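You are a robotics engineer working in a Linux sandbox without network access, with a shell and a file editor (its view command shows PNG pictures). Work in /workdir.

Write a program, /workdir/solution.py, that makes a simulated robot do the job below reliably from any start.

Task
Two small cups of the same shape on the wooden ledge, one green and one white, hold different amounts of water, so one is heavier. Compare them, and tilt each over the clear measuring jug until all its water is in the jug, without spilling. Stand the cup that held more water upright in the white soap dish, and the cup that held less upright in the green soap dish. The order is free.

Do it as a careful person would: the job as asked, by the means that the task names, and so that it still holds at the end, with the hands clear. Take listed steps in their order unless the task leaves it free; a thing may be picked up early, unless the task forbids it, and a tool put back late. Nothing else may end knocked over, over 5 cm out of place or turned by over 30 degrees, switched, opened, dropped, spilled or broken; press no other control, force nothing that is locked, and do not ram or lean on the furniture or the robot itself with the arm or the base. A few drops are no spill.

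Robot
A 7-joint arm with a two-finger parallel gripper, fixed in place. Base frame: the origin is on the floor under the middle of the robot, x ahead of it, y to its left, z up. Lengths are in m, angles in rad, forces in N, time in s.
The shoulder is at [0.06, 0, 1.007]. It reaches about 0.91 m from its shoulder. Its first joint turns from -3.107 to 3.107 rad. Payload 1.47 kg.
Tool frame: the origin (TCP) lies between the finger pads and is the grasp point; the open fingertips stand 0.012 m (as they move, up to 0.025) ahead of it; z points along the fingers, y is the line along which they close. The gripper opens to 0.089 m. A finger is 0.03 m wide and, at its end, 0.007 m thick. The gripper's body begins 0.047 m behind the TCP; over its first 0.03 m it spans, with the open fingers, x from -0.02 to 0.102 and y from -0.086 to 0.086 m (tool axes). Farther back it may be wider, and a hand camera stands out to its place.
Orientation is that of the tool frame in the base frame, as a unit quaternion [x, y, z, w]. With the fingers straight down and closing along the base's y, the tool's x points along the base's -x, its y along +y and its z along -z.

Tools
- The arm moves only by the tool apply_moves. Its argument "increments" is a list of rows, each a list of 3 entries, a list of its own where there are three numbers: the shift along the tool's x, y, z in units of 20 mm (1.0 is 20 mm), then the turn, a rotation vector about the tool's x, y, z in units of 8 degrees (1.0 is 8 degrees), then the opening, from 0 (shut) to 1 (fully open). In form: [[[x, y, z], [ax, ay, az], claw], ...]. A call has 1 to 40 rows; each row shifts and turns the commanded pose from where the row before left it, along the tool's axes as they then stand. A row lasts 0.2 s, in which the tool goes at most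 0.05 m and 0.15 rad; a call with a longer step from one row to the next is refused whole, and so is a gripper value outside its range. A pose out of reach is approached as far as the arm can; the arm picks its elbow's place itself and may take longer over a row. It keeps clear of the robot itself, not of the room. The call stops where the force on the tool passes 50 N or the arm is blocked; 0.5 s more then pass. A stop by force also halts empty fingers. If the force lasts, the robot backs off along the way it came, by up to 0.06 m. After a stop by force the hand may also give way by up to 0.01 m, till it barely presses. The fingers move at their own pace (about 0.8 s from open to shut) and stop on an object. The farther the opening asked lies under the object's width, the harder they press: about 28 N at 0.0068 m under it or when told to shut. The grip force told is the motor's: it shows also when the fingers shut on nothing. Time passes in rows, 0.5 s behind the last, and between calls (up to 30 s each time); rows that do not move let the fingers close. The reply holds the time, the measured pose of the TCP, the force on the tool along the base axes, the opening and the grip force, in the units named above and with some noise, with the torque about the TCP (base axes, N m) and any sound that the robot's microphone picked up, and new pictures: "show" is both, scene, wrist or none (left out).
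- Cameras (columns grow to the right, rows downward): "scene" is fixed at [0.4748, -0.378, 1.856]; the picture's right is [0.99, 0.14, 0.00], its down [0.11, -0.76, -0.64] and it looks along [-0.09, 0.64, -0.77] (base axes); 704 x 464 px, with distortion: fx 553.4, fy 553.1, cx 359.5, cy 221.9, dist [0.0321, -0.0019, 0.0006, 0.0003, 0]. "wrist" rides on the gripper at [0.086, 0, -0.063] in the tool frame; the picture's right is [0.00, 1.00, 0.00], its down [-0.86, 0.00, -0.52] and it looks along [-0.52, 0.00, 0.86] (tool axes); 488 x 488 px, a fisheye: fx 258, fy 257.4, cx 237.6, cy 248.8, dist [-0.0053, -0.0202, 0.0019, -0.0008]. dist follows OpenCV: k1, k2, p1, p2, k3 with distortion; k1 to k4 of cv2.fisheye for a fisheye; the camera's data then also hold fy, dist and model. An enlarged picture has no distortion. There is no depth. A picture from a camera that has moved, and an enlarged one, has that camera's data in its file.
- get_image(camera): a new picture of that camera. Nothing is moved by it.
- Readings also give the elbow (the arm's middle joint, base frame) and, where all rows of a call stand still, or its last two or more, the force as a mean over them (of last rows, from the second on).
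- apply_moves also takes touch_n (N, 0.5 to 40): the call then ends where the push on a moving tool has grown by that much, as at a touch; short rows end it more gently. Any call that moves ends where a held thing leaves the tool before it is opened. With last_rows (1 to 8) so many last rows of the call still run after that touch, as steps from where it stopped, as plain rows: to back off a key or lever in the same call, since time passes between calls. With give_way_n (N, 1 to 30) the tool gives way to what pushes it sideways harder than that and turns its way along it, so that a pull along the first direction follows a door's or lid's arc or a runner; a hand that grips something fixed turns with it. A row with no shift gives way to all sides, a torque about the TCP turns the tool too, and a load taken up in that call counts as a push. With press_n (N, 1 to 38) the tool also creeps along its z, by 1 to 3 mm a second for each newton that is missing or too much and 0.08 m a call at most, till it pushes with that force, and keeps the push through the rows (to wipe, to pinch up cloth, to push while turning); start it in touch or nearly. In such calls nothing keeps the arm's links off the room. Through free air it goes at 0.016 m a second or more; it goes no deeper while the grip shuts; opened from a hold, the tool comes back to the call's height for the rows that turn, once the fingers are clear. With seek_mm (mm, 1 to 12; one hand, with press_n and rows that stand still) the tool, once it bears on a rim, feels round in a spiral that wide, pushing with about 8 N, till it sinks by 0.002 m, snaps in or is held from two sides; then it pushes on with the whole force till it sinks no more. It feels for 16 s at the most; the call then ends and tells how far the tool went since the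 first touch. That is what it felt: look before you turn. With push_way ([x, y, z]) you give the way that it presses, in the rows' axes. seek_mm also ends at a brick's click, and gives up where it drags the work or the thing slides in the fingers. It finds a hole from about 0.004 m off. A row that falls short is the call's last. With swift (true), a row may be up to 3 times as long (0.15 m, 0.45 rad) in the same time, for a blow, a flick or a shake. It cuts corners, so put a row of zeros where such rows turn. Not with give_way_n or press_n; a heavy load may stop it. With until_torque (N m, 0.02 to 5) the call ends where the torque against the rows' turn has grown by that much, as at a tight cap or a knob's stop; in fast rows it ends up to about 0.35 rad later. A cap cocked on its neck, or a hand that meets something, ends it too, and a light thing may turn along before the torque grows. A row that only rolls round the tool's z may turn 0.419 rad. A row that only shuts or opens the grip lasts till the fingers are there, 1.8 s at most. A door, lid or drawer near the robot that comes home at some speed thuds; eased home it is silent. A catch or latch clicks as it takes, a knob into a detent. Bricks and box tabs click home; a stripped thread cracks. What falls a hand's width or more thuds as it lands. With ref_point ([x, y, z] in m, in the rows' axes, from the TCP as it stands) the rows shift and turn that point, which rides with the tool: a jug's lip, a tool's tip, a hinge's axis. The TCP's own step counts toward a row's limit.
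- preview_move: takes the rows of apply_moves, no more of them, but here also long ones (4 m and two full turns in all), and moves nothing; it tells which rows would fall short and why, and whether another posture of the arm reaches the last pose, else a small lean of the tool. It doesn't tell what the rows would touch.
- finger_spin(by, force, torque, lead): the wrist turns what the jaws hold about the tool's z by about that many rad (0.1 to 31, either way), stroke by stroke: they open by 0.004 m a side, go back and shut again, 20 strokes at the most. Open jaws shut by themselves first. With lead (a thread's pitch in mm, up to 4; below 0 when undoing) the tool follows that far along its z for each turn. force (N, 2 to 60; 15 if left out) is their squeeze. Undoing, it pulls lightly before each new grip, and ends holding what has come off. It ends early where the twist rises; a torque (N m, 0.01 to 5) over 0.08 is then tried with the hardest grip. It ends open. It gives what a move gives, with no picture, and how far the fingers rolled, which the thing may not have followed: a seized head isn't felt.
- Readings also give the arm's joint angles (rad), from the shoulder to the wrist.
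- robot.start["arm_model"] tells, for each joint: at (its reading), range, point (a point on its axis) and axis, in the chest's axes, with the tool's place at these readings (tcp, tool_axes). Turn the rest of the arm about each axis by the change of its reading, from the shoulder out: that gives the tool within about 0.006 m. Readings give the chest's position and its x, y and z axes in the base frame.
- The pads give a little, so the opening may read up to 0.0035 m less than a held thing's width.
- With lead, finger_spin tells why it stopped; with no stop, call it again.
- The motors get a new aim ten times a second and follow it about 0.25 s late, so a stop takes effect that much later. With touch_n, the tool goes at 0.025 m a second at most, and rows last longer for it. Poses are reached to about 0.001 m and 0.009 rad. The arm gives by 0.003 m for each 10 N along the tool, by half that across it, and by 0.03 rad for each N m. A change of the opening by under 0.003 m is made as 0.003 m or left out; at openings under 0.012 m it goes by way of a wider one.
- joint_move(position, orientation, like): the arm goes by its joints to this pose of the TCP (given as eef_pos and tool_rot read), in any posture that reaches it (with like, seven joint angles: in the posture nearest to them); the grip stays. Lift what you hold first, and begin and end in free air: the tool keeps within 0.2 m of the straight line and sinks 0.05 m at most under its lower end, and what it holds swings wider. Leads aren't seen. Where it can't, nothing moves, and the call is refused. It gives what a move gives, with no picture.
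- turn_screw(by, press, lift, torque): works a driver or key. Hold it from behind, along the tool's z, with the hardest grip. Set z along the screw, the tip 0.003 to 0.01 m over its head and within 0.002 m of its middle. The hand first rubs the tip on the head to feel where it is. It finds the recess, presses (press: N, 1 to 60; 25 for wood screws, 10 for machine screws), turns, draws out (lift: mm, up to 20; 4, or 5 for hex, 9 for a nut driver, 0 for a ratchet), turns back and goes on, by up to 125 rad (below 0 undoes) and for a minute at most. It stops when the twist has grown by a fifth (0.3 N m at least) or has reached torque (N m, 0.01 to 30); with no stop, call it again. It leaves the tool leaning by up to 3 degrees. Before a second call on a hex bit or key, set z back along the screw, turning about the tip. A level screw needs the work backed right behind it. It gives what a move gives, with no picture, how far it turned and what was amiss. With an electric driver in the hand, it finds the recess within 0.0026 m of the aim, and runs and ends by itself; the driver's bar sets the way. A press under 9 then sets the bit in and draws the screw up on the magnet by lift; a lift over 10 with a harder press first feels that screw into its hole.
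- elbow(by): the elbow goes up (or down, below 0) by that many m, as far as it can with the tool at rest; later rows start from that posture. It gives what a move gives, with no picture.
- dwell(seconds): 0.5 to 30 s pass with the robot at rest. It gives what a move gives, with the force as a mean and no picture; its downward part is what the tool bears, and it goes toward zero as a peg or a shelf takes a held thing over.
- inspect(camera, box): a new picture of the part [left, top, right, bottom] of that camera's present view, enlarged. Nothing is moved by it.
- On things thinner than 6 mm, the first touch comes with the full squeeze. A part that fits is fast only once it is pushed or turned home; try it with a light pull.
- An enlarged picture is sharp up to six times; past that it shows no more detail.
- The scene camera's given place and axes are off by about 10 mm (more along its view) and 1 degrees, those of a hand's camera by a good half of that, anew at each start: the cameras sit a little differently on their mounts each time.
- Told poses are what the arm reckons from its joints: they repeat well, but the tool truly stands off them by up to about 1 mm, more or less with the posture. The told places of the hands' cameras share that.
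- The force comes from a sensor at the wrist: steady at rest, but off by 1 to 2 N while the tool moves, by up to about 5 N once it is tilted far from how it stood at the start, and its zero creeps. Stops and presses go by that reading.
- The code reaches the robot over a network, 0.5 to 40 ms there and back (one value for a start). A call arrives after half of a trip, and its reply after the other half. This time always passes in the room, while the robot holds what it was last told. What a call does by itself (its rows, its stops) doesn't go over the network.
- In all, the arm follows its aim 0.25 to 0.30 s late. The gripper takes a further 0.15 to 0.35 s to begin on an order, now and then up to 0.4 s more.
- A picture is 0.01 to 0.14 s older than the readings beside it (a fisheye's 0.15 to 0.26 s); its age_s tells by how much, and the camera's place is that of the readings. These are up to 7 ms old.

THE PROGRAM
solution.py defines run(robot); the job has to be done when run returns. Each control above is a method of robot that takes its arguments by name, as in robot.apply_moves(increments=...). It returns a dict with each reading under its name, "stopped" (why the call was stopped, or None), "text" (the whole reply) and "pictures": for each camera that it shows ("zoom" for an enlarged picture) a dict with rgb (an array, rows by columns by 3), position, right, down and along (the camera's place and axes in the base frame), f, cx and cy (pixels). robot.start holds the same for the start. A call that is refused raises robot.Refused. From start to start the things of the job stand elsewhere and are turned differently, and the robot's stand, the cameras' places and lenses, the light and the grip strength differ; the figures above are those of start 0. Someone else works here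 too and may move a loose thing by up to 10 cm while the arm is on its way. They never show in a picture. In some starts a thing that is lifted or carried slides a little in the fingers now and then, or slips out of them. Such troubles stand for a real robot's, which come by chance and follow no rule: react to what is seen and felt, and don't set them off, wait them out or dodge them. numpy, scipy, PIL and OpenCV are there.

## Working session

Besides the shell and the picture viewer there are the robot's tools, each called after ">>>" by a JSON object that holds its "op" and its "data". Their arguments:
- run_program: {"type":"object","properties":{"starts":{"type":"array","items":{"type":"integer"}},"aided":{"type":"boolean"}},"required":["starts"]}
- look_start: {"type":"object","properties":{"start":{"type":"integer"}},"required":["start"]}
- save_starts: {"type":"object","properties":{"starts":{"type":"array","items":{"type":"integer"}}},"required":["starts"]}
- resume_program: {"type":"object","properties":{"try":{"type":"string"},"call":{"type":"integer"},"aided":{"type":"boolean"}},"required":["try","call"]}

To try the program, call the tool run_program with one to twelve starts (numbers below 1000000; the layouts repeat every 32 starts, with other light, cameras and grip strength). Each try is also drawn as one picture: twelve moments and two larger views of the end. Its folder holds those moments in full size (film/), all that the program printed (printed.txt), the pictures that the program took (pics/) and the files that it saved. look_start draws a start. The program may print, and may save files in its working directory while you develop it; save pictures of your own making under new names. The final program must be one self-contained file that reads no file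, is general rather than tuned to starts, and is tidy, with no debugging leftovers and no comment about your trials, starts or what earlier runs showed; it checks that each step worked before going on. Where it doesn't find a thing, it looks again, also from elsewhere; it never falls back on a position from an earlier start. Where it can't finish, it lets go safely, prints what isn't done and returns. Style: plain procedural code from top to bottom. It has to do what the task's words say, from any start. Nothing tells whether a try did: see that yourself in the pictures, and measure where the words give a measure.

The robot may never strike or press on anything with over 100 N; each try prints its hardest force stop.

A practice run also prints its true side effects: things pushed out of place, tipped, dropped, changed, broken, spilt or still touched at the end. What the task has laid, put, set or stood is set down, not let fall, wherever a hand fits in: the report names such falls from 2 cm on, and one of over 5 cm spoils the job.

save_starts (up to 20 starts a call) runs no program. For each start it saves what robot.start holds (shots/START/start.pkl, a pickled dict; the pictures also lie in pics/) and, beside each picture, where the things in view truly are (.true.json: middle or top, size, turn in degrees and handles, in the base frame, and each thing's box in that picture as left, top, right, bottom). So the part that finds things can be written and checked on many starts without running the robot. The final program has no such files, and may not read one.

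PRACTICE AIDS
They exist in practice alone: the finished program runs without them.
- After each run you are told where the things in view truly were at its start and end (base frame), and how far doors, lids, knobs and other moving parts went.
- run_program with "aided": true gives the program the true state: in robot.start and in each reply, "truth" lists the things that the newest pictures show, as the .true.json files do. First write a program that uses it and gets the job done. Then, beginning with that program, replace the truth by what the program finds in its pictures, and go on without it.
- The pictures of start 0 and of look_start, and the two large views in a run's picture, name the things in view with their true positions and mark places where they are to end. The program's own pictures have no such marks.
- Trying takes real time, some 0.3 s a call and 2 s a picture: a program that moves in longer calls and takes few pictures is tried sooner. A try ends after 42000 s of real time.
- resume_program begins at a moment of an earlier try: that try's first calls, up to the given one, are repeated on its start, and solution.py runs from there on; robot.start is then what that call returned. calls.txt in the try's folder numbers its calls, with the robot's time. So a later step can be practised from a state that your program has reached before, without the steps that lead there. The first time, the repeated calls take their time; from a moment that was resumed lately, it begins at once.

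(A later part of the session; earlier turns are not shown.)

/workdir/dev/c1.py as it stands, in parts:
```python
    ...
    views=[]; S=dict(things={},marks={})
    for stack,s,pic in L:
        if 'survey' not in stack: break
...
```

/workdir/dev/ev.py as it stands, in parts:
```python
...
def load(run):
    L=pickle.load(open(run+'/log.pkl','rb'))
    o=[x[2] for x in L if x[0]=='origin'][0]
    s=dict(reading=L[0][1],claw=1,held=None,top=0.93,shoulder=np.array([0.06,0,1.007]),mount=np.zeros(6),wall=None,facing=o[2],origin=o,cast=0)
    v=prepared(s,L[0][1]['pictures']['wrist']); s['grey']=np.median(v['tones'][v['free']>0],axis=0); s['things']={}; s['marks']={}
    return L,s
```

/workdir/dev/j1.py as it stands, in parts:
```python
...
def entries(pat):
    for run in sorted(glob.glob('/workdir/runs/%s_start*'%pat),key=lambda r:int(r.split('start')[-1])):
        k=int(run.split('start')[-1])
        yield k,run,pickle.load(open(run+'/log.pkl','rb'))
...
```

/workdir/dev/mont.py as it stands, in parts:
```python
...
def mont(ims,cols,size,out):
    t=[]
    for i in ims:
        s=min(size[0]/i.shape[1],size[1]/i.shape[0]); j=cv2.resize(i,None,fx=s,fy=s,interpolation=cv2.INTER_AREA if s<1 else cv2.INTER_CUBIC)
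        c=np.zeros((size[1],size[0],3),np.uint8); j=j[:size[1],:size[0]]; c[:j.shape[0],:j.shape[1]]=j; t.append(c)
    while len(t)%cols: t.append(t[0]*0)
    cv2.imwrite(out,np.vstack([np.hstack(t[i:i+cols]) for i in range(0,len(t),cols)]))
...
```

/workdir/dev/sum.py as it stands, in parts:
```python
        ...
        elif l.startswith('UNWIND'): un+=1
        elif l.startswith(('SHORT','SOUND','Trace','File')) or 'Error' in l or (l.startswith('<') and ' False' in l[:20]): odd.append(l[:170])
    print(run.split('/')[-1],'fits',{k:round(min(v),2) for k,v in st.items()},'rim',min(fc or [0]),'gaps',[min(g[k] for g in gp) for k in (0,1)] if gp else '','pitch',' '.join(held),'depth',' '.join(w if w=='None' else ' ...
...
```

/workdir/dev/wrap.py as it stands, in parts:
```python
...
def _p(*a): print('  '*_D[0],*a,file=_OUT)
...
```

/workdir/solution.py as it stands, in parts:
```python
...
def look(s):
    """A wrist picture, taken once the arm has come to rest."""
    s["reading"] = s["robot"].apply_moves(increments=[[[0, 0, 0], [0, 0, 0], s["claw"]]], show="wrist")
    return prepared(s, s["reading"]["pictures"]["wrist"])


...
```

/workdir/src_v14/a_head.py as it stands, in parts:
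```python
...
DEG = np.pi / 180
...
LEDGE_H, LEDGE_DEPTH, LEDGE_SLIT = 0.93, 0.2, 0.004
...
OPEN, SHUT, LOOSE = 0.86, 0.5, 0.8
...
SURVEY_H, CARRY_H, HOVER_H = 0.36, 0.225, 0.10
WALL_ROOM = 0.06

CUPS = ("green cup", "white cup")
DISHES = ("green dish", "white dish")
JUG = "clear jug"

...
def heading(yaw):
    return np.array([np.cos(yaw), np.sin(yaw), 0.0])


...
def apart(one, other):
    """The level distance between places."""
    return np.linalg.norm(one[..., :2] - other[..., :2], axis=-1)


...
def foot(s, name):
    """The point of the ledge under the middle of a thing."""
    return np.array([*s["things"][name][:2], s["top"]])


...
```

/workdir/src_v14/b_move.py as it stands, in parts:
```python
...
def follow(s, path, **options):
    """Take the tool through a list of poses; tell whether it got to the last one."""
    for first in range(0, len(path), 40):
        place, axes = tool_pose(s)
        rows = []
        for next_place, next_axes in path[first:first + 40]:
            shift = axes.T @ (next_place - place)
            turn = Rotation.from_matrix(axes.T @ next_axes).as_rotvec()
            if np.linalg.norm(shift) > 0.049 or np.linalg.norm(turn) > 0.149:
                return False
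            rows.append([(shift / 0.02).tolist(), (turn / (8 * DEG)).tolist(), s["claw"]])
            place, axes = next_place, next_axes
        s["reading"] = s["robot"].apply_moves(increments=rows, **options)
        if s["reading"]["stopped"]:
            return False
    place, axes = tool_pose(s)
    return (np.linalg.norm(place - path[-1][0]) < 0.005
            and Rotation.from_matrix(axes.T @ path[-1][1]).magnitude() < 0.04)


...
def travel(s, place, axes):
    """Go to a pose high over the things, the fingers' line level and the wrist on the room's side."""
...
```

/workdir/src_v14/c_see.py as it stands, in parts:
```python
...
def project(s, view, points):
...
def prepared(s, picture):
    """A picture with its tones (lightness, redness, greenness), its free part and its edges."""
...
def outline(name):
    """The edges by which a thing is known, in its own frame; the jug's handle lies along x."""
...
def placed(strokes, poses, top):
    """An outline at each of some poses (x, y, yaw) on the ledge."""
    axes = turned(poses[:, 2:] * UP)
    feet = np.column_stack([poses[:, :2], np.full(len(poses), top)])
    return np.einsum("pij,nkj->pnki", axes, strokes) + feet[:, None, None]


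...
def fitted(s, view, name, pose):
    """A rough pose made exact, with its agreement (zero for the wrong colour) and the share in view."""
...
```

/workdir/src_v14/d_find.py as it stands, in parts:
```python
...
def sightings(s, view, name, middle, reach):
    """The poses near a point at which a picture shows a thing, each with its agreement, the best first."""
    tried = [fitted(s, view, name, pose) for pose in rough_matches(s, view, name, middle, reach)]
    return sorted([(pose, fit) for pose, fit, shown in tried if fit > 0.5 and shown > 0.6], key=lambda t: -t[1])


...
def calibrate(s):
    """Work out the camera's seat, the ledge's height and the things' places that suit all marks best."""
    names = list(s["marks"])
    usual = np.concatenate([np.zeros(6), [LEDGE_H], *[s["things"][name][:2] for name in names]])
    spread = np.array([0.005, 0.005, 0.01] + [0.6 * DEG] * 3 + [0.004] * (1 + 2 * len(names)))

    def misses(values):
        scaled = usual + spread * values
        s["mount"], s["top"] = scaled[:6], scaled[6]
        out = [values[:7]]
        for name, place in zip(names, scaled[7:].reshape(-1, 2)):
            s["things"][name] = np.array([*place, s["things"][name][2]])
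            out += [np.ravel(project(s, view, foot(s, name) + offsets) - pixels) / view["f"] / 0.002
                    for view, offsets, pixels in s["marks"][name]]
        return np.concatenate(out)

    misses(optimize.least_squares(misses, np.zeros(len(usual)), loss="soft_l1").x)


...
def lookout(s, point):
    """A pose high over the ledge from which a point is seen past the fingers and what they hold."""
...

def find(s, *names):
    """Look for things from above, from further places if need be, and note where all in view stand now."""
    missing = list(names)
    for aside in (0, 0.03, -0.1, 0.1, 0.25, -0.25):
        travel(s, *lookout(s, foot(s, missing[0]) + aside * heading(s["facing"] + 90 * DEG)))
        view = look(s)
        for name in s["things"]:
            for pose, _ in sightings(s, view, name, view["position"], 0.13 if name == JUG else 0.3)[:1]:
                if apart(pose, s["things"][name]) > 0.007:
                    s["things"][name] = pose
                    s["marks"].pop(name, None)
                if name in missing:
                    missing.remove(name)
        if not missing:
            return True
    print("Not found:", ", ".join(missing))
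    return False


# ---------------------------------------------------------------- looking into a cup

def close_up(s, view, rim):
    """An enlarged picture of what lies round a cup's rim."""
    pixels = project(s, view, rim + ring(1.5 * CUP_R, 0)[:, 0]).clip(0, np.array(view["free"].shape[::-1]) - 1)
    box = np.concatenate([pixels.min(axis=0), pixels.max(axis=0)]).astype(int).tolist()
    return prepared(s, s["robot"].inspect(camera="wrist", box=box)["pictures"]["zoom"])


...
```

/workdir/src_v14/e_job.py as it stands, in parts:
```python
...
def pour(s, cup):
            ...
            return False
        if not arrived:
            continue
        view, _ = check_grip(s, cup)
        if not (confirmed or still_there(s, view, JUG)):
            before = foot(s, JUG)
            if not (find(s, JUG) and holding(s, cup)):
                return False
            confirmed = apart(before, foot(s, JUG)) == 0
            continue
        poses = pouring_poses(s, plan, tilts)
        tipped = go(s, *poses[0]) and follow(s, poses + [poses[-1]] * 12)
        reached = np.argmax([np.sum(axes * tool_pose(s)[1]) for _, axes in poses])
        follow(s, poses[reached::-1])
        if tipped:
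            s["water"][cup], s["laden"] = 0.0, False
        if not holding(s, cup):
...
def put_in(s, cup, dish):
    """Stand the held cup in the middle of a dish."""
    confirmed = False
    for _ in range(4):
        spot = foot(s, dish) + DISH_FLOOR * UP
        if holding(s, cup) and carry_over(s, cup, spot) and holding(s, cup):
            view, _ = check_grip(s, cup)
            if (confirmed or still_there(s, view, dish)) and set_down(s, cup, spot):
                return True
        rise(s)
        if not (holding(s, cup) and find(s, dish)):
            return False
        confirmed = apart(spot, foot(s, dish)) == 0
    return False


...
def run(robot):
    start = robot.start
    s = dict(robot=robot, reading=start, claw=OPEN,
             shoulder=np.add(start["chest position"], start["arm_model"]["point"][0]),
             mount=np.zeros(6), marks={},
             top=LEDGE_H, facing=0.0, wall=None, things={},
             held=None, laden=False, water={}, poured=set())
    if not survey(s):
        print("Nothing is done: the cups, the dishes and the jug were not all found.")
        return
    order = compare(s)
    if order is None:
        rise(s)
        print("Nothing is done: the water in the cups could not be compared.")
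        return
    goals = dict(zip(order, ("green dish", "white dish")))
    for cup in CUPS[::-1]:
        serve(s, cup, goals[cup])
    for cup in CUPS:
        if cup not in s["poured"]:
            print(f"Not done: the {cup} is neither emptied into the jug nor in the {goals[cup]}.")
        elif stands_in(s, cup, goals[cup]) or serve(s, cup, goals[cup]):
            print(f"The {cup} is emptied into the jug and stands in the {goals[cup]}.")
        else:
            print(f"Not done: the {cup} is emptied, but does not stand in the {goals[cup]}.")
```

```bash
cd /workdir && sed -i "s/    for stack,s,pic in L:/    for stack,s,pic in [e for e in L if 'survey' in e[0]]:/" dev/c1.py && python dev/c1.py
```

```text
1 base [ -0.1   1.8 -16.7   8.2   0.1   6.9  -1.8] diff2 [-0.1 -0.   0.  -0.1  0.1 -0.  -0.1] res 1.7 {'green cup': 5, 'white cup': 5, 'green dish': 5, 'white dish': 5}
   l1 [1.7 2.7 1.9 5.1 2.4 2.9 1.8] cauchy [0.6 2.6 1.  4.7 1.  1.2 1.3]
4 base [-0.9 -1.1  1.3 -0.3  2.2  2.6 -2.7] diff2 [-0.  -0.   0.1 -0.   0.   0.  -0. ] res 2.1 {'green cup': 5, 'white cup': 5, 'green dish': 5, 'white dish': 5}
   l1 [1.6 1.6 2.1 3.3 2.5 2.6 3.6] cauchy [0.5 0.9 0.8 1.7 0.7 0.9 1. ]
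9 base [-0.1 -4.  12.7 -3.3  4.6  9.5  0.8] diff2 [ 0.   0.1  0.   0.1 -0.1 -0.   0.1] res 2.8 {'green cup': 6, 'white cup': 6, 'green dish': 5, 'white dish': 6}
   l1 [1.8 3.3 1.6 8.2 4.2 1.3 2.7] cauchy [1.  1.  1.1 3.  2.6 1.1 1. ]
10 base [ 2.2 -3.4  3.1  7.5  2.3 -8.3 -4.2] diff2 [ 0.1  0.1  0.   0.2 -0.1  0.   0.1] res 1.6 {'green cup': 5, 'white cup': 5, 'green dish': 5, 'white dish': 5}
   l1 [4.3 1.4 1.8 2.  6.8 4.7 2.3] cauchy [1.7 0.8 0.6 0.9 2.7 1.7 0.7]
11 base [-3.  -1.7  8.2 -2.   3.9  2.5 -0.5] diff2 [-0.  -0.   0.  -0.1  0.   0.  -0. ] res 2.5 {'green cup': 5, 'white cup': 5, 'white dish': 5, 'green dish': 4}
   l1 [2.7 2.6 1.4 5.5 3.4 2.  2.7] cauchy [1.8 1.5 0.7 2.3 2.5 1.4 1. ]
13 base [-2.7 -1.   6.3  0.9 -2.2 11.5 -1.7] diff2 [ 0.1 -0.  -0.   0.1 -0.1  0.1 -0. ] res 3.2 {'green cup': 5, 'white cup': 5, 'green dish': 5, 'white dish': 6}
   l1 [1.9 1.4 1.6 2.5 2.8 3.3 2.3] cauchy [1.7 1.4 0.9 2.3 2.6 1.6 1.6]
```

```bash
cd /workdir && cat > dev/j3.py <<'E'
exec(open('/workdir/dev/j1.py').read().split("if __name__")[0])
rng=np.random.default_rng(0)
for k,run,L in entries('01[34]'):
    out=[]; fp=[]
    for i,(stack,s,pic) in enumerate(L):
        if stack[-3:]==['pick_up','check_grip','look']:
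            v=prepared(s,pic); p,fit,sh=fitted(s,v,JUG,s['things'][JUG]); out.append('%.2f/%.2f'%(fit,sh))
        if stack[-3:]==['pour','check_grip','look'] and s['laden']:
            v=prepared(s,pic)
            for d in (0.008,0.015,0.03,0.06,0.1):
                r=[fitted(s,v,JUG,s['things'][JUG]+d*heading(a))[1:] for a in np.arange(0,6.28,0.4)]
                fp.append('%.2f'%max(f*(sh>0.1) for f,sh in r))
            fp.append('|')
    print(k,*out,' false:',*fp)
E
python dev/j3.py
```

```text
0 0.49/1.00 0.70/1.00  false: 0.61 0.40 0.26 0.42 0.23 | 0.53 0.31 0.27 0.38 0.36 |
1 0.56/1.00 0.75/1.00  false: 0.54 0.36 0.33 0.28 0.18 | 0.52 0.38 0.27 0.29 0.19 |
2 0.47/1.00 0.46/1.00  false: 0.48 0.35 0.32 0.36 0.24 | 0.47 0.32 0.33 0.38 0.37 |
3 0.40/1.00 0.49/0.91  false: 0.52 0.41 0.26 0.43 0.30 | 0.80 0.43 0.30 0.29 0.27 |
4 0.39/1.00 0.73/1.00  false: 0.65 0.30 0.24 0.20 0.28 | 0.52 0.28 0.19 0.22 0.20 |
5 0.41/0.72 0.47/0.90  false: 0.53 0.37 0.28 0.30 0.37 | 0.73 0.40 0.35 0.27 0.47 |
6 0.44/0.91 0.76/1.00  false: 0.70 0.43 0.21 0.23 0.22 | 0.74 0.42 0.26 0.39 0.15 |
7 0.23/1.00 0.40/0.77  false: 0.55 0.30 0.23 0.28 0.29 | 0.67 0.40 0.27 0.25 0.26 |
9 0.16/1.00 0.39/1.00  false: 0.50 0.38 0.29 0.28 0.43 | 0.54 0.39 0.31 0.36 0.23 |
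10 0.52/1.00 0.43/1.00  false: 0.55 0.44 0.20 0.26 0.23 | 0.66 0.27 0.25 0.21 0.28 |
11 0.32/1.00 0.43/1.00  false: 0.60 0.41 0.35 0.23 0.28 | 0.37 0.31 0.35 0.26 0.28 |
12 0.40/0.47 0.36/1.00  false: 0.51 0.34 0.26 0.42 0.34 | 0.58 0.33 0.25 0.49 0.30 |
13 0.68/1.00 0.50/1.00  false: 0.47 0.39 0.35 0.32 0.37 | 0.73 0.41 0.30 0.28 0.34 |
14 0.07/1.00 0.54/1.00  false: 0.17 0.21 0.26 0.27 0.37 | 0.59 0.30 0.31 0.38 0.30 | 0.61 0.33 0.27 0.28 0.37 |
15 0.60/0.40 0.50/0.73  false: 0.54 0.36 0.31 0.32 0.66 | 0.55 0.34 0.30 0.37 0.25 |
16 0.44/1.00 0.50/0.92  false: 0.55 0.38 0.43 0.29 0.85 | 0.69 0.49 0.32 0.28 0.85 |
17 0.47/1.00 0.38/0.74  false: 0.64 0.43 0.30 0.31 0.21 | 0.70 0.45 0.28 0.31 0.49 |
18 0.30/0.88 0.68/1.00  false: 0.56 0.34 0.28 0.32 0.19 | 0.52 0.32 0.35 0.30 0.19 |
19 0.51/1.00 0.53/1.00  false: 0.76 0.44 0.30 0.29 0.26 | 0.53 0.42 0.38 0.44 0.25 |
```

```bash
cd /workdir && python - <<'E'
import re
def sub(f,a,b):
    t=open(f).read(); assert t.count(a)==1,(f,a,t.count(a)); open(f,'w').write(t.replace(a,b))
sub('src/b_move.py','''            if np.linalg.norm(shift) > 0.049 or np.linalg.norm(turn) > 0.149:
                return False
''','')
sub('src/b_move.py','''        s["reading"] = s["robot"].apply_moves(increments=rows, **options)
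        if s["reading"]["stopped"]:''','''        try:
            s["reading"] = s["robot"].apply_moves(increments=rows, **options)
        except s["robot"].Refused:
            return False
        if s["reading"]["stopped"]:''')
sub('src/d_find.py','''    misses(optimize.least_squares(misses, np.zeros(len(usual)), loss="soft_l1").x)
''','''    rough = optimize.least_squares(misses, np.zeros(len(usual)), loss="soft_l1").x
    misses(optimize.least_squares(misses, rough, loss="cauchy", f_scale=2).x)
''')
t=open('src/d_find.py').read()
a=t.index('def find(s, *names):'); b=t.index('# ---------------------------------------------------------------- looking into a cup')
t=t[:a]+'''def find(s, *names):
    """Look for things from above, from further places if need be, and note where all in view stand now.

    A thing that has moved far counts as found once a second look shows it at its new place.
    """
    missing, asides = list(names), [0, 0.03, -0.1, 0.1, 0.25, -0.25]
    for _ in range(10):
        travel(s, *lookout(s, foot(s, missing[0]) + asides.pop(0) * heading(s["facing"] + 90 * DEG)))
        view = look(s)
        for name in s["things"]:
            for pose, _ in sightings(s, view, name, view["position"], 0.13 if name == JUG else 0.3)[:1]:
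                moved = apart(pose, s["things"][name])
                if moved > MOVED or name == JUG and name in missing:
                    s["things"][name] = pose
                    s["marks"].pop(name, None)
                if name in missing and moved > 0.03:
                    asides.insert(0, 0)
                elif name in missing:
                    missing.remove(name)
        if not (missing and asides):
            break
    if missing:
        print("Not found:", ", ".join(missing))
    return not missing


'''+t[b:]
open('src/d_find.py','w').write(t)
sub('src/a_head.py','''WALL_ROOM = 0.06
''','''WALL_ROOM = 0.06

# A thing that is seen farther than this from its noted place has been moved.
MOVED = 0.007
''')
sub('src/e_job.py','confirmed = apart(before, foot(s, JUG)) == 0','confirmed = apart(before, foot(s, JUG)) < MOVED')
sub('src/e_job.py','confirmed = apart(spot, foot(s, dish)) == 0','confirmed = apart(spot, foot(s, dish)) < MOVED')
sub('src/e_job.py','''    s = dict(robot=robot, reading=start, claw=OPEN,
             shoulder=np.add(start["chest position"], start["arm_model"]["point"][0]),
             mount=np.zeros(6), marks={},
             top=LEDGE_H, facing=0.0, wall=None, things={},
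             held=None, laden=False, water={}, poured=set())
''','''    s = dict(
        robot=robot,
        reading=start,      # the robot's latest reply
        claw=OPEN,          # the opening that is asked for
        shoulder=np.add(start["chest position"], start["arm_model"]["point"][0]),
        mount=np.zeros(6),  # how the wrist camera sits off its told place (shift, turn)
        marks={},           # where pictures showed each thing that has not moved since
        grey=None,          # the tones of something colourless
        top=LEDGE_H,        # the height of the ledge
        facing=0.0,         # the direction in which the wall lies
        wall=None,          # the wall's distance in that direction
        middle=None,        # the middle of the row of things
        things={},          # x, y and yaw of each thing of the job
        tall=[],            # cylinders round other tall things
        held=None,          # the held cup's rim (x, z in the tool) and the pitch that has it upright
        home=None,          # where the held cup was taken from
        laden=False,        # whether water is being carried
        water={},           # the depth of water in each cup
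        poured=set())       # the cups that are emptied
''')
E
cat > dev/inject.py <<'E'

# ---- development: falsify the noted places, as if things had been moved
_rng=np.random.default_rng(0); _done={}
def _falsify(s,name,clear):
    for _ in range(500):
        d=_rng.uniform(0.01,0.1)*heading(_rng.uniform(0,6.283)); p=foot(s,name)+d
        r={JUG:0.065}.get(name,0.055 if name in DISHES else 0.035)
        depth=s['wall']-p@heading(s['facing'])
        if not r+0.005<depth<0.2-r*0.8: continue
        ok=all(apart(p,np.array(t))>r+0.04 for t in s['tall'])
        for n in clear: ok&=apart(p,foot(s,n))>r+{JUG:0.08}.get(n,0.055 if n in DISHES else 0.035)
        if ok:
            s['things'][name]=s['things'][name]+d; _p('INJECT',name,d); return
_pour=pour
def pour(s,cup):
    _falsify(s,JUG,[n for n in s['things'] if n not in(cup,JUG)]); return _pour(s,cup)
_put_in=put_in
def put_in(s,cup,dish):
    _falsify(s,dish,[n for n in s['things'] if n not in(cup,dish)]); return _put_in(s,cup,dish)
_find=find
def find(s,*names):
    r=_find(s,*names)
    if names[0]==JUG and len(names)==2 and names[1] not in _done:
        _done[names[1]]=1; _falsify(s,names[1],[n for n in s['things'] if n!=names[1]])
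    return r
_run2=run
def run(robot):
    global _rng; _rng=np.random.default_rng(int(robot.start['pictures']['wrist']['rgb'].sum())); _run2(robot)
E
cat src/*.py dev/wrap.py dev/inject.py > solution.py; python -c "import ast;ast.parse(open('solution.py').read())"; sed -i "s/l.startswith(('SHORT','SOUND','Trace','File'))/l.startswith(('SHORT','SOUND','Trace','File','INJECT'))/" dev/sum.py
```

```text
(no output)
```

>>> {"op": "run_program", "data": {"starts": [32,37,39,41,44,47]}}

```text
start 32: the program ran to its end; ended at 1090 s after 441 calls; force stops 1, the hardest at 70 N; side effects: candle cup broken; candle cup was dropped, not set down; picture: runs/015_start32/film.png
truly, at the start (base frame, m): candle cup middle [0.53, 0.132, 0.956], turned 104.0 degrees; measuring jug middle [0.45, 0.268, 1.002], turned -147.0 degrees; soap dish middle [0.643, 0.064, 0.941], turned 45.0 degrees; candle cup middle [0.368, 0.384, 0.956], turned 162.0 degrees; soap dish middle [0.275, 0.472, 0.941], turned 161.0 degrees
truly, at the end (base frame, m): candle cup middle [0.644, 0.064, 0.96], turned 71.0 degrees; measuring jug middle [0.45, 0.277, 1.002], turned -146.0 degrees; soap dish middle [0.643, 0.064, 0.941], turned 45.0 degrees; candle cup middle [2.256, 13.09, -59.976], turned 8.0 degrees; soap dish middle [0.275, 0.472, 0.941], turned 161.0 degrees
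green cup: 27 mm of water, white cup: 14 mm of water
Not found: white cup
Not found: white cup
Not found: white cup
Not found: white cup
Not found: white cup
Not found: white cup
Not found: white cup
The green cup is emptied into the jug and stands in the white dish.
Not found: white cup
Not found: white cup
Not found: white cup
Not found: white cup
Not found: white cup
Not found: white cup
Not found: white cup
Not found: white cup
Not found: white cup
Not found: white cup
Not found: white cup
Not done: the white cup is emptied, but does not stand in the green dish.

start 37: the program ran to its end; ended at 534 s after 179 calls; force stops 0; side effects: none; picture: runs/015_start37/film.png
truly, at the start (base frame, m): candle cup middle [0.415, -0.379, 0.956], turned -124.0 degrees; measuring jug middle [0.486, -0.252, 1.002], turned 153.0 degrees; soap dish middle [0.29, -0.438, 0.941], turned 105.0 degrees; candle cup middle [0.654, -0.167, 0.956], turned 153.0 degrees; soap dish middle [0.647, -0.013, 0.941], turned 126.0 degrees
truly, at the end (base frame, m): candle cup middle [0.29, -0.439, 0.96], turned -143.0 degrees; measuring jug middle [0.512, -0.193, 1.002], turned 152.0 degrees; soap dish middle [0.29, -0.438, 0.941], turned 105.0 degrees; candle cup middle [0.654, -0.167, 0.956], turned 153.0 degrees; soap dish middle [0.647, -0.013, 0.941], turned 126.0 degrees; beige face flannel middle [0.168, -0.547, 0.933], its own corners [[0.16, -0.675, 0.933], [0.294, -0.558, 0.933], [0.177, -0.424, 0.933], [0.044, -0.54, 0.933]], 100% lying open
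green cup: 23 mm of water, white cup: 16 mm of water
The green cup is emptied into the jug and stands in the white dish.
Not done: the white cup is neither emptied into the jug nor in the green dish.

start 39: the program ran to its end; ended at 112 s after 33 calls; force stops 0; side effects: none; picture: runs/015_start39/film.png
truly, at the start (base frame, m): candle cup middle [0.605, 0.191, 0.956], turned -93.0 degrees; measuring jug middle [0.457, 0.247, 1.002], turned 67.0 degrees; soap dish middle [0.639, 0.06, 0.941], turned 68.0 degrees; candle cup middle [0.304, 0.361, 0.956], turned -6.0 degrees; soap dish middle [0.274, 0.483, 0.941], turned -150.0 degrees
truly, at the end (base frame, m): candle cup middle [0.605, 0.191, 0.956], turned -93.0 degrees; measuring jug middle [0.512, 0.207, 1.002], turned 67.0 degrees; soap dish middle [0.639, 0.06, 0.941], turned 68.0 degrees; candle cup middle [0.304, 0.361, 0.956], turned -6.0 degrees; soap dish middle [0.274, 0.483, 0.941], turned -150.0 degrees; beige face flannel middle [0.759, -0.044, 0.933], its own corners [[0.887, -0.052, 0.933], [0.771, 0.081, 0.933], [0.636, -0.035, 0.933], [0.753, -0.168, 0.933]], 100% lying open
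Nothing is done: the water in the cups could not be compared.

start 41: the program ran to its end; ended at 518 s after 194 calls; force stops 1, the hardest at 67 N; side effects: none; picture: runs/015_start41/film.png
truly, at the start (base frame, m): candle cup middle [0.585, 0.169, 0.956], turned 148.0 degrees; measuring jug middle [0.429, 0.237, 1.002], turned 148.0 degrees; soap dish middle [0.649, 0.095, 0.941], turned -143.0 degrees; candle cup middle [0.344, 0.397, 0.956], turned -89.0 degrees; soap dish middle [0.229, 0.438, 0.941], turned 24.0 degrees
truly, at the end (base frame, m): candle cup middle [0.651, 0.096, 0.96], turned 89.0 degrees; measuring jug middle [0.429, 0.236, 1.002], turned 148.0 degrees; soap dish middle [0.649, 0.095, 0.941], turned -143.0 degrees; candle cup middle [0.228, 0.44, 0.96], turned 100.0 degrees; soap dish middle [0.229, 0.438, 0.941], turned 24.0 degrees; toilet roll middle [0.097, 0.572, 1.172], turned -23.0 degrees; toilet roll middle [0.115, 0.564, 1.075], turned 25.0 degrees; air freshener can middle [0.207, 0.605, 1.075], turned 105.0 degrees; toilet roll middle [0.105, 0.564, 0.978], turned -15.0 degrees; tall pillar candle middle [0.125, 0.679, 1.025], turned 45.0 degrees
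green cup: 22 mm of water, white cup: 14 mm of water
The green cup is emptied into the jug and stands in the white dish.
The white cup is emptied into the jug and stands in the green dish.

start 44: the program ran to its end; ended at 1951 s after 682 calls; force stops 2, the hardest at 50 N; side effects: candle cup tipped; candle cup tipped; candle cup was dropped, not set down; picture: runs/015_start44/film.png
truly, at the start (base frame, m): candle cup middle [0.197, -0.545, 0.956], turned 15.0 degrees; measuring jug middle [0.279, -0.411, 1.002], turned 157.0 degrees; soap dish middle [0.143, -0.636, 0.941], turned -52.0 degrees; candle cup middle [0.459, -0.354, 0.956], turned 132.0 degrees; soap dish middle [0.499, -0.212, 0.941], turned 145.0 degrees; toilet roll middle [0.549, -0.085, 1.172], turned -115.0 degrees; toilet roll middle [0.576, -0.088, 1.075], turned -65.0 degrees; air freshener can middle [0.622, -0.177, 1.075], turned 15.0 degrees
truly, at the end (base frame, m): candle cup middle [0.246, -0.576, 0.957], turned -137.0 degrees; measuring jug middle [0.28, -0.41, 1.002], turned 157.0 degrees; soap dish middle [0.142, -0.637, 0.941], turned -52.0 degrees; candle cup middle [0.492, -0.284, 0.957], turned 153.0 degrees; soap dish middle [0.499, -0.212, 0.941], turned 146.0 degrees; toilet roll middle [0.573, -0.069, 1.172], turned -116.0 degrees; toilet roll middle [0.578, -0.088, 1.075], turned -65.0 degrees; air freshener can middle [0.622, -0.177, 1.075], turned 15.0 degrees; toilet roll middle [0.581, -0.075, 0.978], turned -105.0 degrees; tall pillar candle middle [0.696, -0.095, 1.025], turned -45.0 degrees
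green cup: 25 mm of water, white cup: 13 mm of water
Not done: the green cup is emptied, but does not stand in the white dish.
Not done: the white cup is emptied, but does not stand in the green dish.

start 47: the program ran to its end; ended at 366 s after 147 calls; force stops 0; side effects: none; picture: runs/015_start47/film.png
truly, at the start (base frame, m): candle cup middle [0.664, 0.278, 0.956], turned -169.0 degrees; measuring jug middle [0.513, 0.348, 1.002], turned 47.0 degrees; soap dish middle [0.746, 0.17, 0.941], turned 71.0 degrees; candle cup middle [0.465, 0.496, 0.956], turned 92.0 degrees; soap dish middle [0.303, 0.515, 0.941], turned -169.0 degrees; toilet roll middle [0.186, 0.602, 1.172], turned -25.0 degrees; toilet roll middle [0.189, 0.629, 1.075], turned 25.0 degrees; white hand towel middle [-0.022, 0.721, 1.317], its own corners [[-0.066, 0.668, 1.156], [-0.047, 0.676, 0.986], [-0.074, 0.799, 1.305], [-0.016, 0.721, 1.695]], 10% lying open
truly, at the end (base frame, m): candle cup middle [0.747, 0.17, 0.96], turned 174.0 degrees; measuring jug middle [0.513, 0.348, 1.002], turned 47.0 degrees; soap dish middle [0.746, 0.17, 0.941], turned 71.0 degrees; candle cup middle [0.304, 0.514, 0.96], turned 104.0 degrees; soap dish middle [0.303, 0.515, 0.941], turned -169.0 degrees; toilet roll middle [0.186, 0.602, 1.172], turned -25.0 degrees; toilet roll middle [0.189, 0.629, 1.075], turned 25.0 degrees; air freshener can middle [0.278, 0.675, 1.075], turned 105.0 degrees; toilet roll middle [0.176, 0.634, 0.978], turned -15.0 degrees; tall pillar candle middle [0.196, 0.749, 1.025], turned 45.0 degrees
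green cup: 24 mm of water, white cup: 16 mm of water
The green cup is emptied into the jug and stands in the white dish.
The white cup is emptied into the jug and stands in the green dish.
```

```bash
cd /workdir; for k in 39 37; do echo == $k; grep -v "fit_cup\|water_depth\|> find" runs/015_start$k/out.txt | sed "s/'white d.*'clear j/ j/; s/'green d.*'clear j/ j/" | cut -c1-170 | head -42; done
```

```text
== 39
 > survey () t 0.0
 < survey  True mount [ 2.2 -3.  13.5  0.4 -1.5 -2. ] top 0.9273 wall 0.611 facing 45.2 {'white c': '[0.304 0.362 0.   ]', 'green d': '[0.274 0.484 0.531]',  j': '[0.451 
 > hover_over (green cup) t 44.9
   < find  True  {'white c': '[0.304 0.362 0.   ]', 'green d': '[0.274 0.484 0.531]',  j': '[0.451 0.234 1.169]'}
   INJECT green cup [-0.032  0.009  0.   ]
   < freest_yaw ([0.574 0.201 0.973],0.7854,0.07654,green cup) 1.574 yaw 45 gaps [0.015 0.011]
   SHORT 61.1 [ 0.7  0.1 27.1] stopped in row 24: the force on the tool changed by as much as was asked; the commanded po 0.0767 [-0.8, 0.9, -1.1] 
   < find  True  {'white c': '[0.304 0.362 0.   ]', 'green d': '[0.274 0.484 0.531]',  j': '[0.507 0.194 1.169]'}
   < freest_yaw ([0.606 0.192 0.973],0.7854,0.07654,green cup) 1.748 yaw 55 gaps [-0.005 -0.016]
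   SHORT 80.1 [-5.7 -4.3 69.5] stopped in row 15: the force on the tool changed by as much as was asked; the commanded po 0.0772 [0.2, 0.4, -0.6] 
   < find  True  {'white c': '[0.304 0.362 0.   ]', 'green d': '[0.274 0.484 0.531]',  j': '[0.507 0.194 1.169]'}
   < freest_yaw ([0.606 0.192 0.973],0.7854,0.07654,green cup) 1.748 yaw 55 gaps [-0.005 -0.016]
   SHORT 95.2 [-4.9 -5.6 69.9] stopped in row 15: the force on the tool changed by as much as was asked; the commanded po 0.0767 [0.6, 0.5, -0.2] 
   < find  True  {'white c': '[0.304 0.362 0.   ]', 'green d': '[0.274 0.484 0.531]',  j': '[0.507 0.194 1.169]'}
   < freest_yaw ([0.606 0.192 0.973],0.7854,0.07654,green cup) 1.748 yaw 55 gaps [-0.005 -0.016]
   SHORT 110.2 [-4.5 -4.1 69.9] stopped in row 14: the force on the tool changed by as much as was asked; the commanded po 0.0772 [0.0, 0.4, -0.8] 
 < hover_over  False mount [ 2.2 -3.  13.5  0.4 -1.5 -2. ] top 0.9273 wall 0.611 facing 45.2
 cpu 25.907284063
== 37
 > survey () t 0.0
 < survey  True mount [-3.5 -4.2 10.2 10.  -0.1  2.2] top 0.9299 wall 0.611 facing -44.8 {'green c': '[ 0.413 -0.381  0.   ]', 'white c': '[ 0.654 -0.169  0.   ]', 'green
 > hover_over (green cup) t 40.4
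   < find  True  {'green c': '[ 0.413 -0.381  0.   ]', 'white c': '[ 0.654 -0.169  0.   ]', 'green d': '[ 0.646 -0.014  2.175]',  j': '[ 0.497 -0.259  2.67 ]'}
   INJECT green cup [-0.04   0.055  0.   ]
   < freest_yaw ([ 0.373 -0.326  0.976],0.7854,0.07654,green cup) -0.08327 yaw 40 gaps [0.069 0.041]
   < still_there ({},green cup) False ([ 0.372 -0.325  0.   ],0,1.0)
   < find  True  {'green c': '[ 0.414 -0.378  0.   ]', 'white c': '[ 0.654 -0.169  0.   ]', 'green d': '[ 0.646 -0.014  2.175]',  j': '[ 0.525 -0.197  2.709]'}
   < freest_yaw ([ 0.414 -0.378  0.976],0.7854,0.07654,green cup) -0.7814 yaw 0 gaps [0.023 0.062]
   < still_there ({},green cup) True ([ 0.413 -0.379  0.   ],0.8338,1.0)
 < hover_over  True mount [-3.5 -4.2 10.2 10.  -0.1  2.2] top 0.9299 wall 0.611 facing -44.8
 > hover_over (white cup) t 79.7
   < find  True  {'green c': '[ 0.412 -0.38   0.   ]', 'white c': '[ 0.654 -0.169  0.   ]', 'green d': '[ 0.646 -0.014  2.175]',  j': '[ 0.526 -0.198  2.663]'}
   INJECT white cup [-0.01   0.018  0.   ]
   < freest_yaw ([ 0.644 -0.151  0.976],0.7854,0.07654,white cup) -1.392 yaw -35 gaps [0.003 0.007]
   < still_there ({},white cup) False ([ 0.644 -0.154  0.   ],0.1355,1.0)
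   < find  True  {'green c': '[ 0.412 -0.38   0.   ]', 'white c': '[ 0.652 -0.167  0.   ]', 'green d': '[ 0.646 -0.014  2.175]',  j': '[ 0.525 -0.198  2.698]'}
   < freest_yaw ([ 0.652 -0.167  0.976],0.7854,0.07654,white cup) -1.305 yaw -30 gaps [-0.012 -0.003]
   SHORT 114.7 [-6.1  8.6 36.3] stopped in row 21: the force on the tool changed by as much as was asked; the commanded po 0.0767 [-2.1, 2.6, -1.0] 
   < find  True  {'green c': '[ 0.412 -0.38   0.   ]', 'white c': '[ 0.652 -0.167  0.   ]', 'green d': '[ 0.646 -0.014  2.175]',  j': '[ 0.525 -0.198  2.698]'}
   < freest_yaw ([ 0.652 -0.167  0.976],0.7854,0.07654,white cup) -1.305 yaw -30 gaps [-0.012 -0.003]
   SHORT 130.3 [-4.6  8.8 32.9] stopped in row 22: the force on the tool changed by as much as was asked; the commanded po 0.0772 [-1.7, 3.8, -1.4] 
   < find  True  {'green c': '[ 0.412 -0.38   0.   ]', 'white c': '[ 0.652 -0.167  0.   ]', 'green d': '[ 0.646 -0.014  2.175]',  j': '[ 0.525 -0.197  2.705]'}
   < freest_yaw ([ 0.652 -0.167  0.976],0.7854,0.07654,white cup) -1.305 yaw -30 gaps [-0.012 -0.003]
   < still_there ({},white cup) True ([ 0.652 -0.166  0.   ],0.6369,1.0)
 < hover_over  True mount [-3.5 -4.2 10.2 10.  -0.1  2.2] top 0.9299 wall 0.611 facing -44.8
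 > serve (white cup,green dish) t 147.7
   > pick_up (white cup) t 147.7
     SHORT 151.5 [ 0.2  0.4 22.8] stopped in row 10: the force on the tool changed by as much as was asked; the commanded po 0.0775 [-1.8, 0.7, 1.6] 
   < pick_up  False 
   > pick_up (white cup) t 156.6
     > hover_over (white cup) t 156.6
       < find  True  {'green c': '[ 0.412 -0.38   0.   ]', 'white c': '[ 0.652 -0.167  0.   ]', 'green d': '[ 0.646 -0.014  2.175]',  j': '[ 0.524 -0.199  2.691]'}
       < freest_yaw ([ 0.652 -0.167  0.976],0.7854,0.07654,white cup) -1.218 yaw -25 gaps [-0.008 -0.007]
       SHORT 170.2 [-3.6  5.9 14.9] stopped in row 26: the force on the tool changed by as much as was asked; the commanded po 0.0767 [-0.9, 2.2, -2.1] 
       < find  True  {'green c': '[ 0.412 -0.38   0.   ]', 'white c': '[ 0.652 -0.167  0.   ]', 'green d': '[ 0.646 -0.014  2.175]',  j': '[ 0.524 -0.199  2.698]'}
       < freest_yaw ([ 0.652 -0.167  0.976],0.7854,0.07654,white cup) -1.218 yaw -25 gaps [-0.008 -0.006]
       SHORT 186.8 [-2.3  5.6 20. ] stopped in row 25: the force on the tool changed by as much as was asked; the commanded po 0.0772 [-1.8, 3.0, -0.6] 
       < find  True  {'green c': '[ 0.412 -0.38   0.   ]', 'white c': '[ 0.652 -0.167  0.   ]', 'green d': '[ 0.646 -0.014  2.175]',  j': '[ 0.524 -0.199  2.653]'}
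       < freest_yaw ([ 0.652 -0.167  0.976],0.7854,0.07654,white cup) -1.218 yaw -25 gaps [-0.008 -0.007]
       SHORT 202.9 [-4.3  5.7 25.3] stopped in row 23: the force on the tool changed by as much as was asked; the commanded po 0.0767 [-1.0, 2.2, -2.1] 
       < find  True  {'green c': '[ 0.412 -0.38   0.   ]', 'white c': '[ 0.652 -0.167  0.   ]', 'green d': '[ 0.646 -0.014  2.175]',  j': '[ 0.525 -0.2    2.663]'}
```

View /workdir/runs/015_start39/film.png

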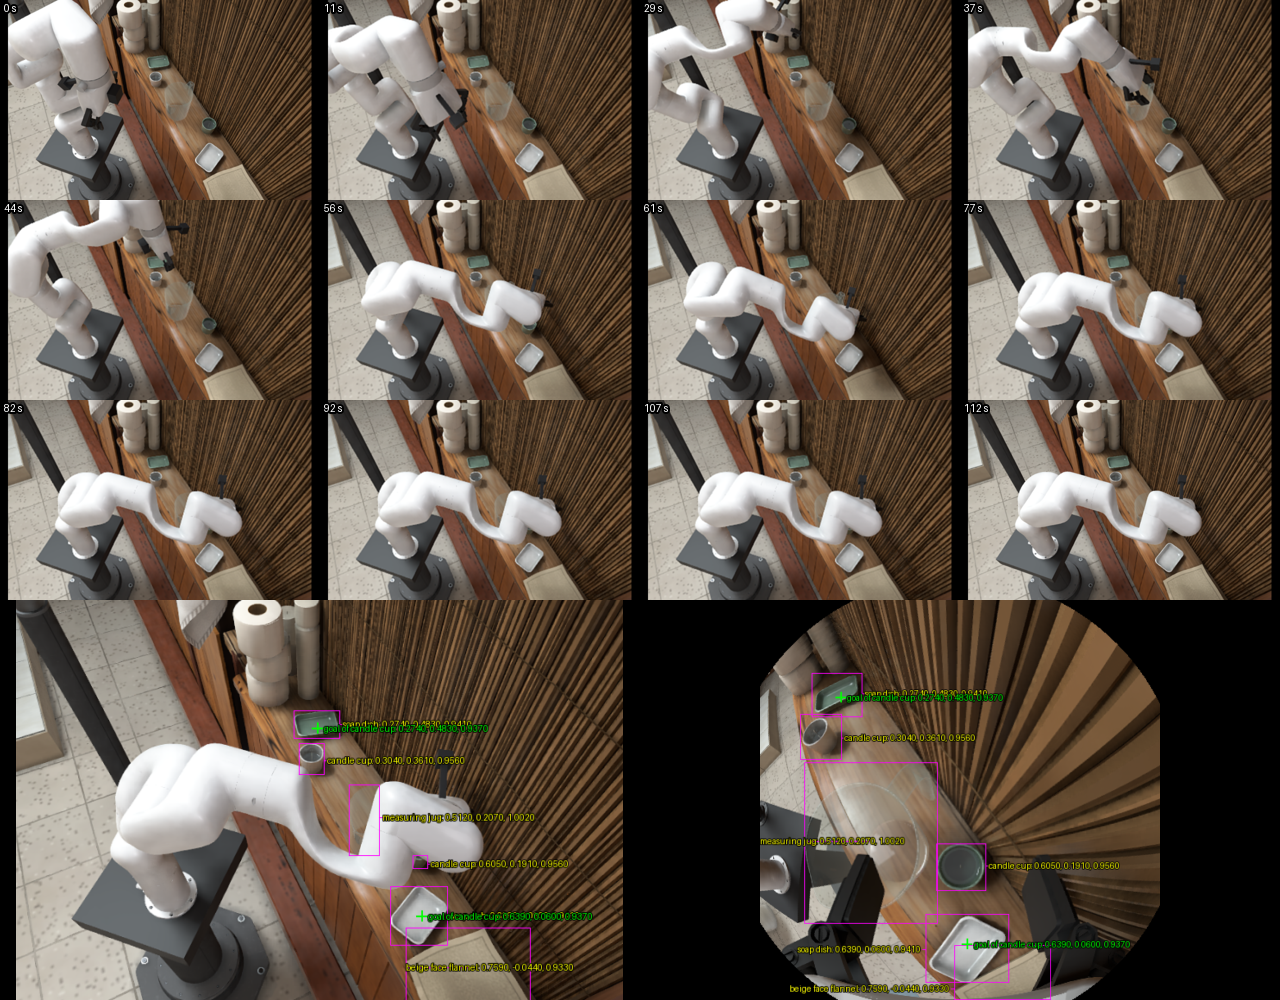

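```bash
cd /workdir && sh() { grep -v "fit_cup\|water_depth\|> find" runs/015_start$1/out.txt | sed "s/{'.*//" | cut -c1-175; }; echo == 32; sh 32 | sed -n '/> pour/,$p' | head -28; echo == 44; sh 44 | sed -n '/> pour/,$p' | head -36; echo == 41; sh 41 | grep -B3 -A1 "SHORT" | head -40
```

```text
== 32
   > pour (white cup) t 134.4
     < freest_pour (white cup) (-0.7845,0,0) way -90 gaps [0.03  0.022]
     < check_grip (white cup) ({},0.0135) held [ 4.8 -2.8] 44.2
     < still_there ({},clear jug) False ([0.389 0.318 3.648],0.03149,0.35594642)
     < find  True  
     < freest_pour (white cup) (2.357,0,0.014) way 90 gaps [0.024 0.022]
     < check_grip (white cup) ({},0.0135) held [ 4.9 -2.6] 44.5
     < still_there ({},clear jug) True ([0.465 0.275 3.759],0.6721,0.50369394)
     < check_grip (white cup) ({},-0.0005) held [ 4.6 -2.2] 45.0
   < pour  True 
   INJECT green dish [-0.041 -0.042  0.   ]
   > put_in (white cup,green dish) t 174.4
     < freest_yaw ([0.236 0.429 0.982],0.7854,0.0712,white cup) 1.572 yaw 45 gaps [0.093 0.042]
     < check_grip (white cup) ({},-0.0005) held [ 4.7 -2.3] 45.3
     < still_there ({},green dish) False ([0.233 0.428 2.978],0,0.11154514)
       UNWIND [1.457, -0.721, -0.445, 1.943, 0.208, 1.257, -0.733] -> [1.393, -0.702, -0.417, 1.941, 0.255, 1.265, -0.77] None
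     < find  True  
     < freest_yaw ([0.276 0.471 0.982],0.7906,0.0712,white cup) 0.0009375 yaw -45 gaps [ 0.035 -0.047]
     SHORT 207.1 [  1.4   1.  112.5] stopped in row 4: the force on the tool changed by as much as was asked; the commanded pos 0.0589 [-0.2, -0.1, -0.5] 
     < find  True  
     < freest_yaw ([0.276 0.471 0.982],0.7906,0.0712,white cup) 0.0009375 yaw -45 gaps [ 0.035 -0.047]
     SHORT 223.7 [ 0.1 -0.6 99.4] stopped in row 7: the force on the tool changed by as much as was asked; the commanded pos 0.0589 [0.0, -0.2, -0.3] 
     < find  True  
     < freest_yaw ([0.276 0.471 0.982],0.7906,0.0712,white cup) 0.0009375 yaw -45 gaps [ 0.035 -0.047]
     SHORT 240.9 [ 0.2  0.  93.7] stopped in row 8: the force on the tool changed by as much as was asked; the commanded pos 0.0589 [-0.3, -0.5, -0.2] 
     < find  True  
   < put_in  False 
   < freest_yaw ([0.367 0.383 0.978],0.7906,0.0712,white cup) 2.357 yaw 90 gaps [-0.001 -0.007]
== 44
   > pour (white cup) t 131.8
     < freest_pour (white cup) (-2.356,0,0.014) way -90 gaps [0.019 0.02 ]
     < check_grip (white cup) ({},0.013) held [ 3.8 -4.1] 44.8
     < still_there ({},clear jug) False ([ 0.31  -0.437  2.594],0.1099,0.48345152)
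     < find  True  
     < freest_pour (white cup) (-2.356,0,0) way -90 gaps [0.031 0.02 ]
     < check_grip (white cup) ({},0.013) held [ 3.8 -4.1] 44.7
     < still_there ({},clear jug) True ([ 0.294 -0.416  2.74 ],0.7621,0.43512228)
     < check_grip (white cup) ({},-0.0005) held [ 3.3 -3.9] 45.2
   < pour  True 
   INJECT green dish [-0.006 -0.037  0.   ]
   > put_in (white cup,green dish) t 163.8
     < freest_yaw ([ 0.494 -0.249  0.979],0.7892,0.0712,white cup) -0.3486 yaw 25 gaps [0.048 0.044]
     < check_grip (white cup) ({},-0.0005) held [ 3.6 -4.3] 45.2
     < still_there ({},green dish) False ([ 0.491 -0.246  2.461],0.3288,0.15161133)
     < find  True  
     < freest_yaw ([ 0.5   -0.212  0.979],0.7894,0.0712,white cup) 0.4368 yaw 70 gaps [0.045 0.035]
     < check_grip (white cup) ({},-0.0005) held [ 3.5 -4.2] 45.3
     < still_there ({},green dish) False ([ 0.498 -0.212  2.454],0.8361,0.09712728)
     < find  True  
     < freest_yaw ([ 0.5   -0.212  0.979],0.7912,0.0712,white cup) -1.396 yaw -35 gaps [ 0.065 -0.054]
     UNWIND [-1.33, -0.457, 0.941, 2.004, -0.34, 1.005, 1.159] -> [-1.279, -0.428, 0.913, 2.002, -0.387, 1.019, 1.192] None
     SHORT 231.6 [ 1.4  0.  81.9] stopped in row 11: the force on the tool passed its limit at 50 N (the readings are from a 0.0592 [-0.3, -0.5, -0.6] 
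     < find  True  
     < freest_yaw ([ 0.5   -0.212  0.979],0.7912,0.0712,white cup) -1.396 yaw -35 gaps [ 0.065 -0.054]
     UNWIND [-1.325, -0.445, 0.941, 1.991, -0.354, 1.021, 1.168] -> [-1.299, -0.431, 0.925, 1.991, -0.375, 1.026, 1.182] None
     SHORT 257.6 [ 4.4 -0.6 65.6] stopped in row 17: the force on the tool changed by as much as was asked; the commanded po 0.0592 [1.1, 0.3, 3.2] 
     < find  True  
   < put_in  False 
   < freest_yaw ([ 0.457 -0.354  0.975],0.7912,0.0712,white cup) 0.3496 yaw 65 gaps [-0.019 -0.023]
   SHORT 278.2 [-10.7  11.7  96.2] stopped in row 9: the force on the tool changed by as much as was asked; the commanded pos 0.0592 [-0.7, -0.4, -0.5] 
   < freest_yaw ([ 0.457 -0.354  0.975],0.7912,0.0712,white cup) 0.3496 yaw 65 gaps [-0.019 -0.023]
   SHORT 283.6 [-10.4   9.4  81.2] stopped in row 11: the force on the tool changed by as much as was asked; the commanded po 0.0592 [-2.9, 2.3, -0.4] 
   < freest_yaw ([ 0.457 -0.354  0.975],0.7912,0.0712,white cup) 0.3496 yaw 65 gaps [-0.019 -0.023]
   SHORT 288.9 [-11.3   8.9  83.5] stopped in row 11: the force on the tool passed its limit at 50 N (the readings are from a 0.0592 [-0.9, 0.4, -0.3] 
   SHORT 290.1 [  0.   -0.3 130.9] stopped in row 3: the force on the tool changed by as much as was asked; the commanded pos 0.0592 [-0.4, 0.0, -0.4] 
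== 41
       UNWIND [1.635, -0.843, -0.536, 1.951, 0.047, 1.292, -0.634] -> [1.0, -0.641, -0.281, 1.92, 0.487, 1.415, -0.991] None
     < find  True  
     < freest_yaw ([0.228 0.439 0.979],0.7915,0.0712,white cup) -0.252 yaw -60 gaps [ 0.085 -0.039]
     SHORT 221.8 [ -0.   0. 117.] stopped in row 3: the force on the tool changed by as much as was asked; the commanded pos 0.0585 [-0.2, -0.2, -0.5] 
       UNWIND [1.719, -0.803, -0.525, 1.95, 0.002, 1.222, -0.546] -> [1.335, -0.675, -0.37, 1.943, 0.298, 1.262, -0.78] None
     < find  True  
     < freest_yaw ([0.228 0.439 0.979],0.7915,0.0712,white cup) -0.252 yaw -60 gaps [ 0.085 -0.039]
     SHORT 240.3 [  0.2  -0.5 111.9] stopped in row 4: the force on the tool changed by as much as was asked; the commanded pos 0.0585 [-0.8, -0.1, -0.2] 
       UNWIND [1.798, -0.833, -0.555, 1.948, -0.063, 1.223, -0.499] -> [1.337, -0.668, -0.374, 1.937, 0.302, 1.264, -0.784] None
     < find  True  
     < freest_yaw ([0.228 0.439 0.979],0.7915,0.0712,white cup) -0.252 yaw -60 gaps [ 0.085 -0.039]
     SHORT 262.6 [-0.8  1.9 51. ] stopped in row 18: the force on the tool passed its limit at 67 N (the readings are from a 0.0585 [0.1, -0.4, -1.6] 
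       UNWIND [1.756, -0.799, -0.55, 1.934, -0.01, 1.234, -0.543] -> [1.356, -0.663, -0.387, 1.925, 0.295, 1.272, -0.784] None
--
   < freest_yaw ([0.343 0.395 0.975],0.7915,0.0712,white cup) 2.366 yaw 90 gaps [ 0.007 -0.024]
   < check_grip (white cup) ({},-0.0005) held [ 3.8 -3.4] 45.4
   > set_down (white cup,[0.343 0.395 0.929]) t 283.9
     SHORT 289.0 [ 0.5  0.3 18.1] stopped in row 10: the force on the tool changed by as much as was asked; the commanded po 0.0585 [-0.1, 1.5, -0.2] 
   < set_down  True 
--
     < check_grip (white cup) ({},-0.0005) held [ 3.3 -3.5] 45.4
     < still_there ({},green dish) True ([0.228 0.438 0.367],0.8304,0.19314235)
     > set_down (white cup,[0.228 0.439 0.933]) t 372.2
       SHORT 378.2 [-0.5 -0.3  9.9] stopped in row 14: the force on the tool changed by as much as was asked; the commanded po 0.0555 [0.0, -0.4, 0.2] 
     < set_down  True 
--
     < check_grip (green cup) ({},-0.0005) held [ 3.2 -4. ] 45.1
     < still_there ({},white dish) True ([0.649 0.094 0.646],0.8689,0.2756619)
     > set_down (green cup,[0.65  0.096 0.933]) t 492.4
       SHORT 498.0 [-0.5 -0.5 10. ] stopped in row 14: the force on the tool changed by as much as was asked; the commanded po 0.0562 [-0.6, -0.1, 0.1] 
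     < set_down  True 
```

```bash
cd /workdir && cat > dev/j4.py <<'E'
exec(open('/workdir/dev/j1.py').read().split("if __name__")[0])
sys.path.insert(0,'/workdir/dev'); from mont import mont
ims=[]
for k in (32,41,44):
    L=pickle.load(open(f'/workdir/runs/015_start{k}/log.pkl','rb')); n=0
    for i,(stack,s,pic) in enumerate(L[:-1]):
        if 'find' in stack and s['held'] is not None and 'put_in' in stack:
            t=L[i+1][1]['things']
            ch={a:(s['things'][a],t[a]) for a in t if apart(t[a],s['things'][a])>0.007}
            if JUG in ch or any(c in ch for c in CUPS):
                v=prepared(s,pic); im=pic['rgb'][...,::-1].copy()
                for a in ch:
                    print(k,i,a,ch[a],fitted(s,v,a,t[a])[1:])
                    for p in project(s,v,placed(outline(a),t[a][None],s['top']))[0,::2,0]: cv2.circle(im,np.round(p).astype(int).tolist(),1,(0,0,255),-1)
                ims.append(im); break
    del L
mont(ims,3,(488,488),'/tmp/j.png')
E
python dev/j4.py
```

```text
32 31 clear jug (array([0.464, 0.275, 3.7  ]), array([0.285, 0.408, 2.663])) (np.float64(0.5228557209045238), np.float32(0.6438519))
41 33 clear jug (array([0.442, 0.229, 5.836]), array([0.262, 0.392, 2.782])) (np.float64(0.5072652400589525), np.float32(0.6630435))
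44 35 white cup (array([ 0.457, -0.354,  0.   ]), array([ 0.602, -0.181,  0.   ])) (np.float64(0.5012275832646803), np.float32(1.0))
44 35 clear jug (array([ 0.293, -0.417,  2.74 ]), array([ 0.445, -0.222,  0.977])) (np.float64(0.5674365439494837), np.float32(0.6086956))
```

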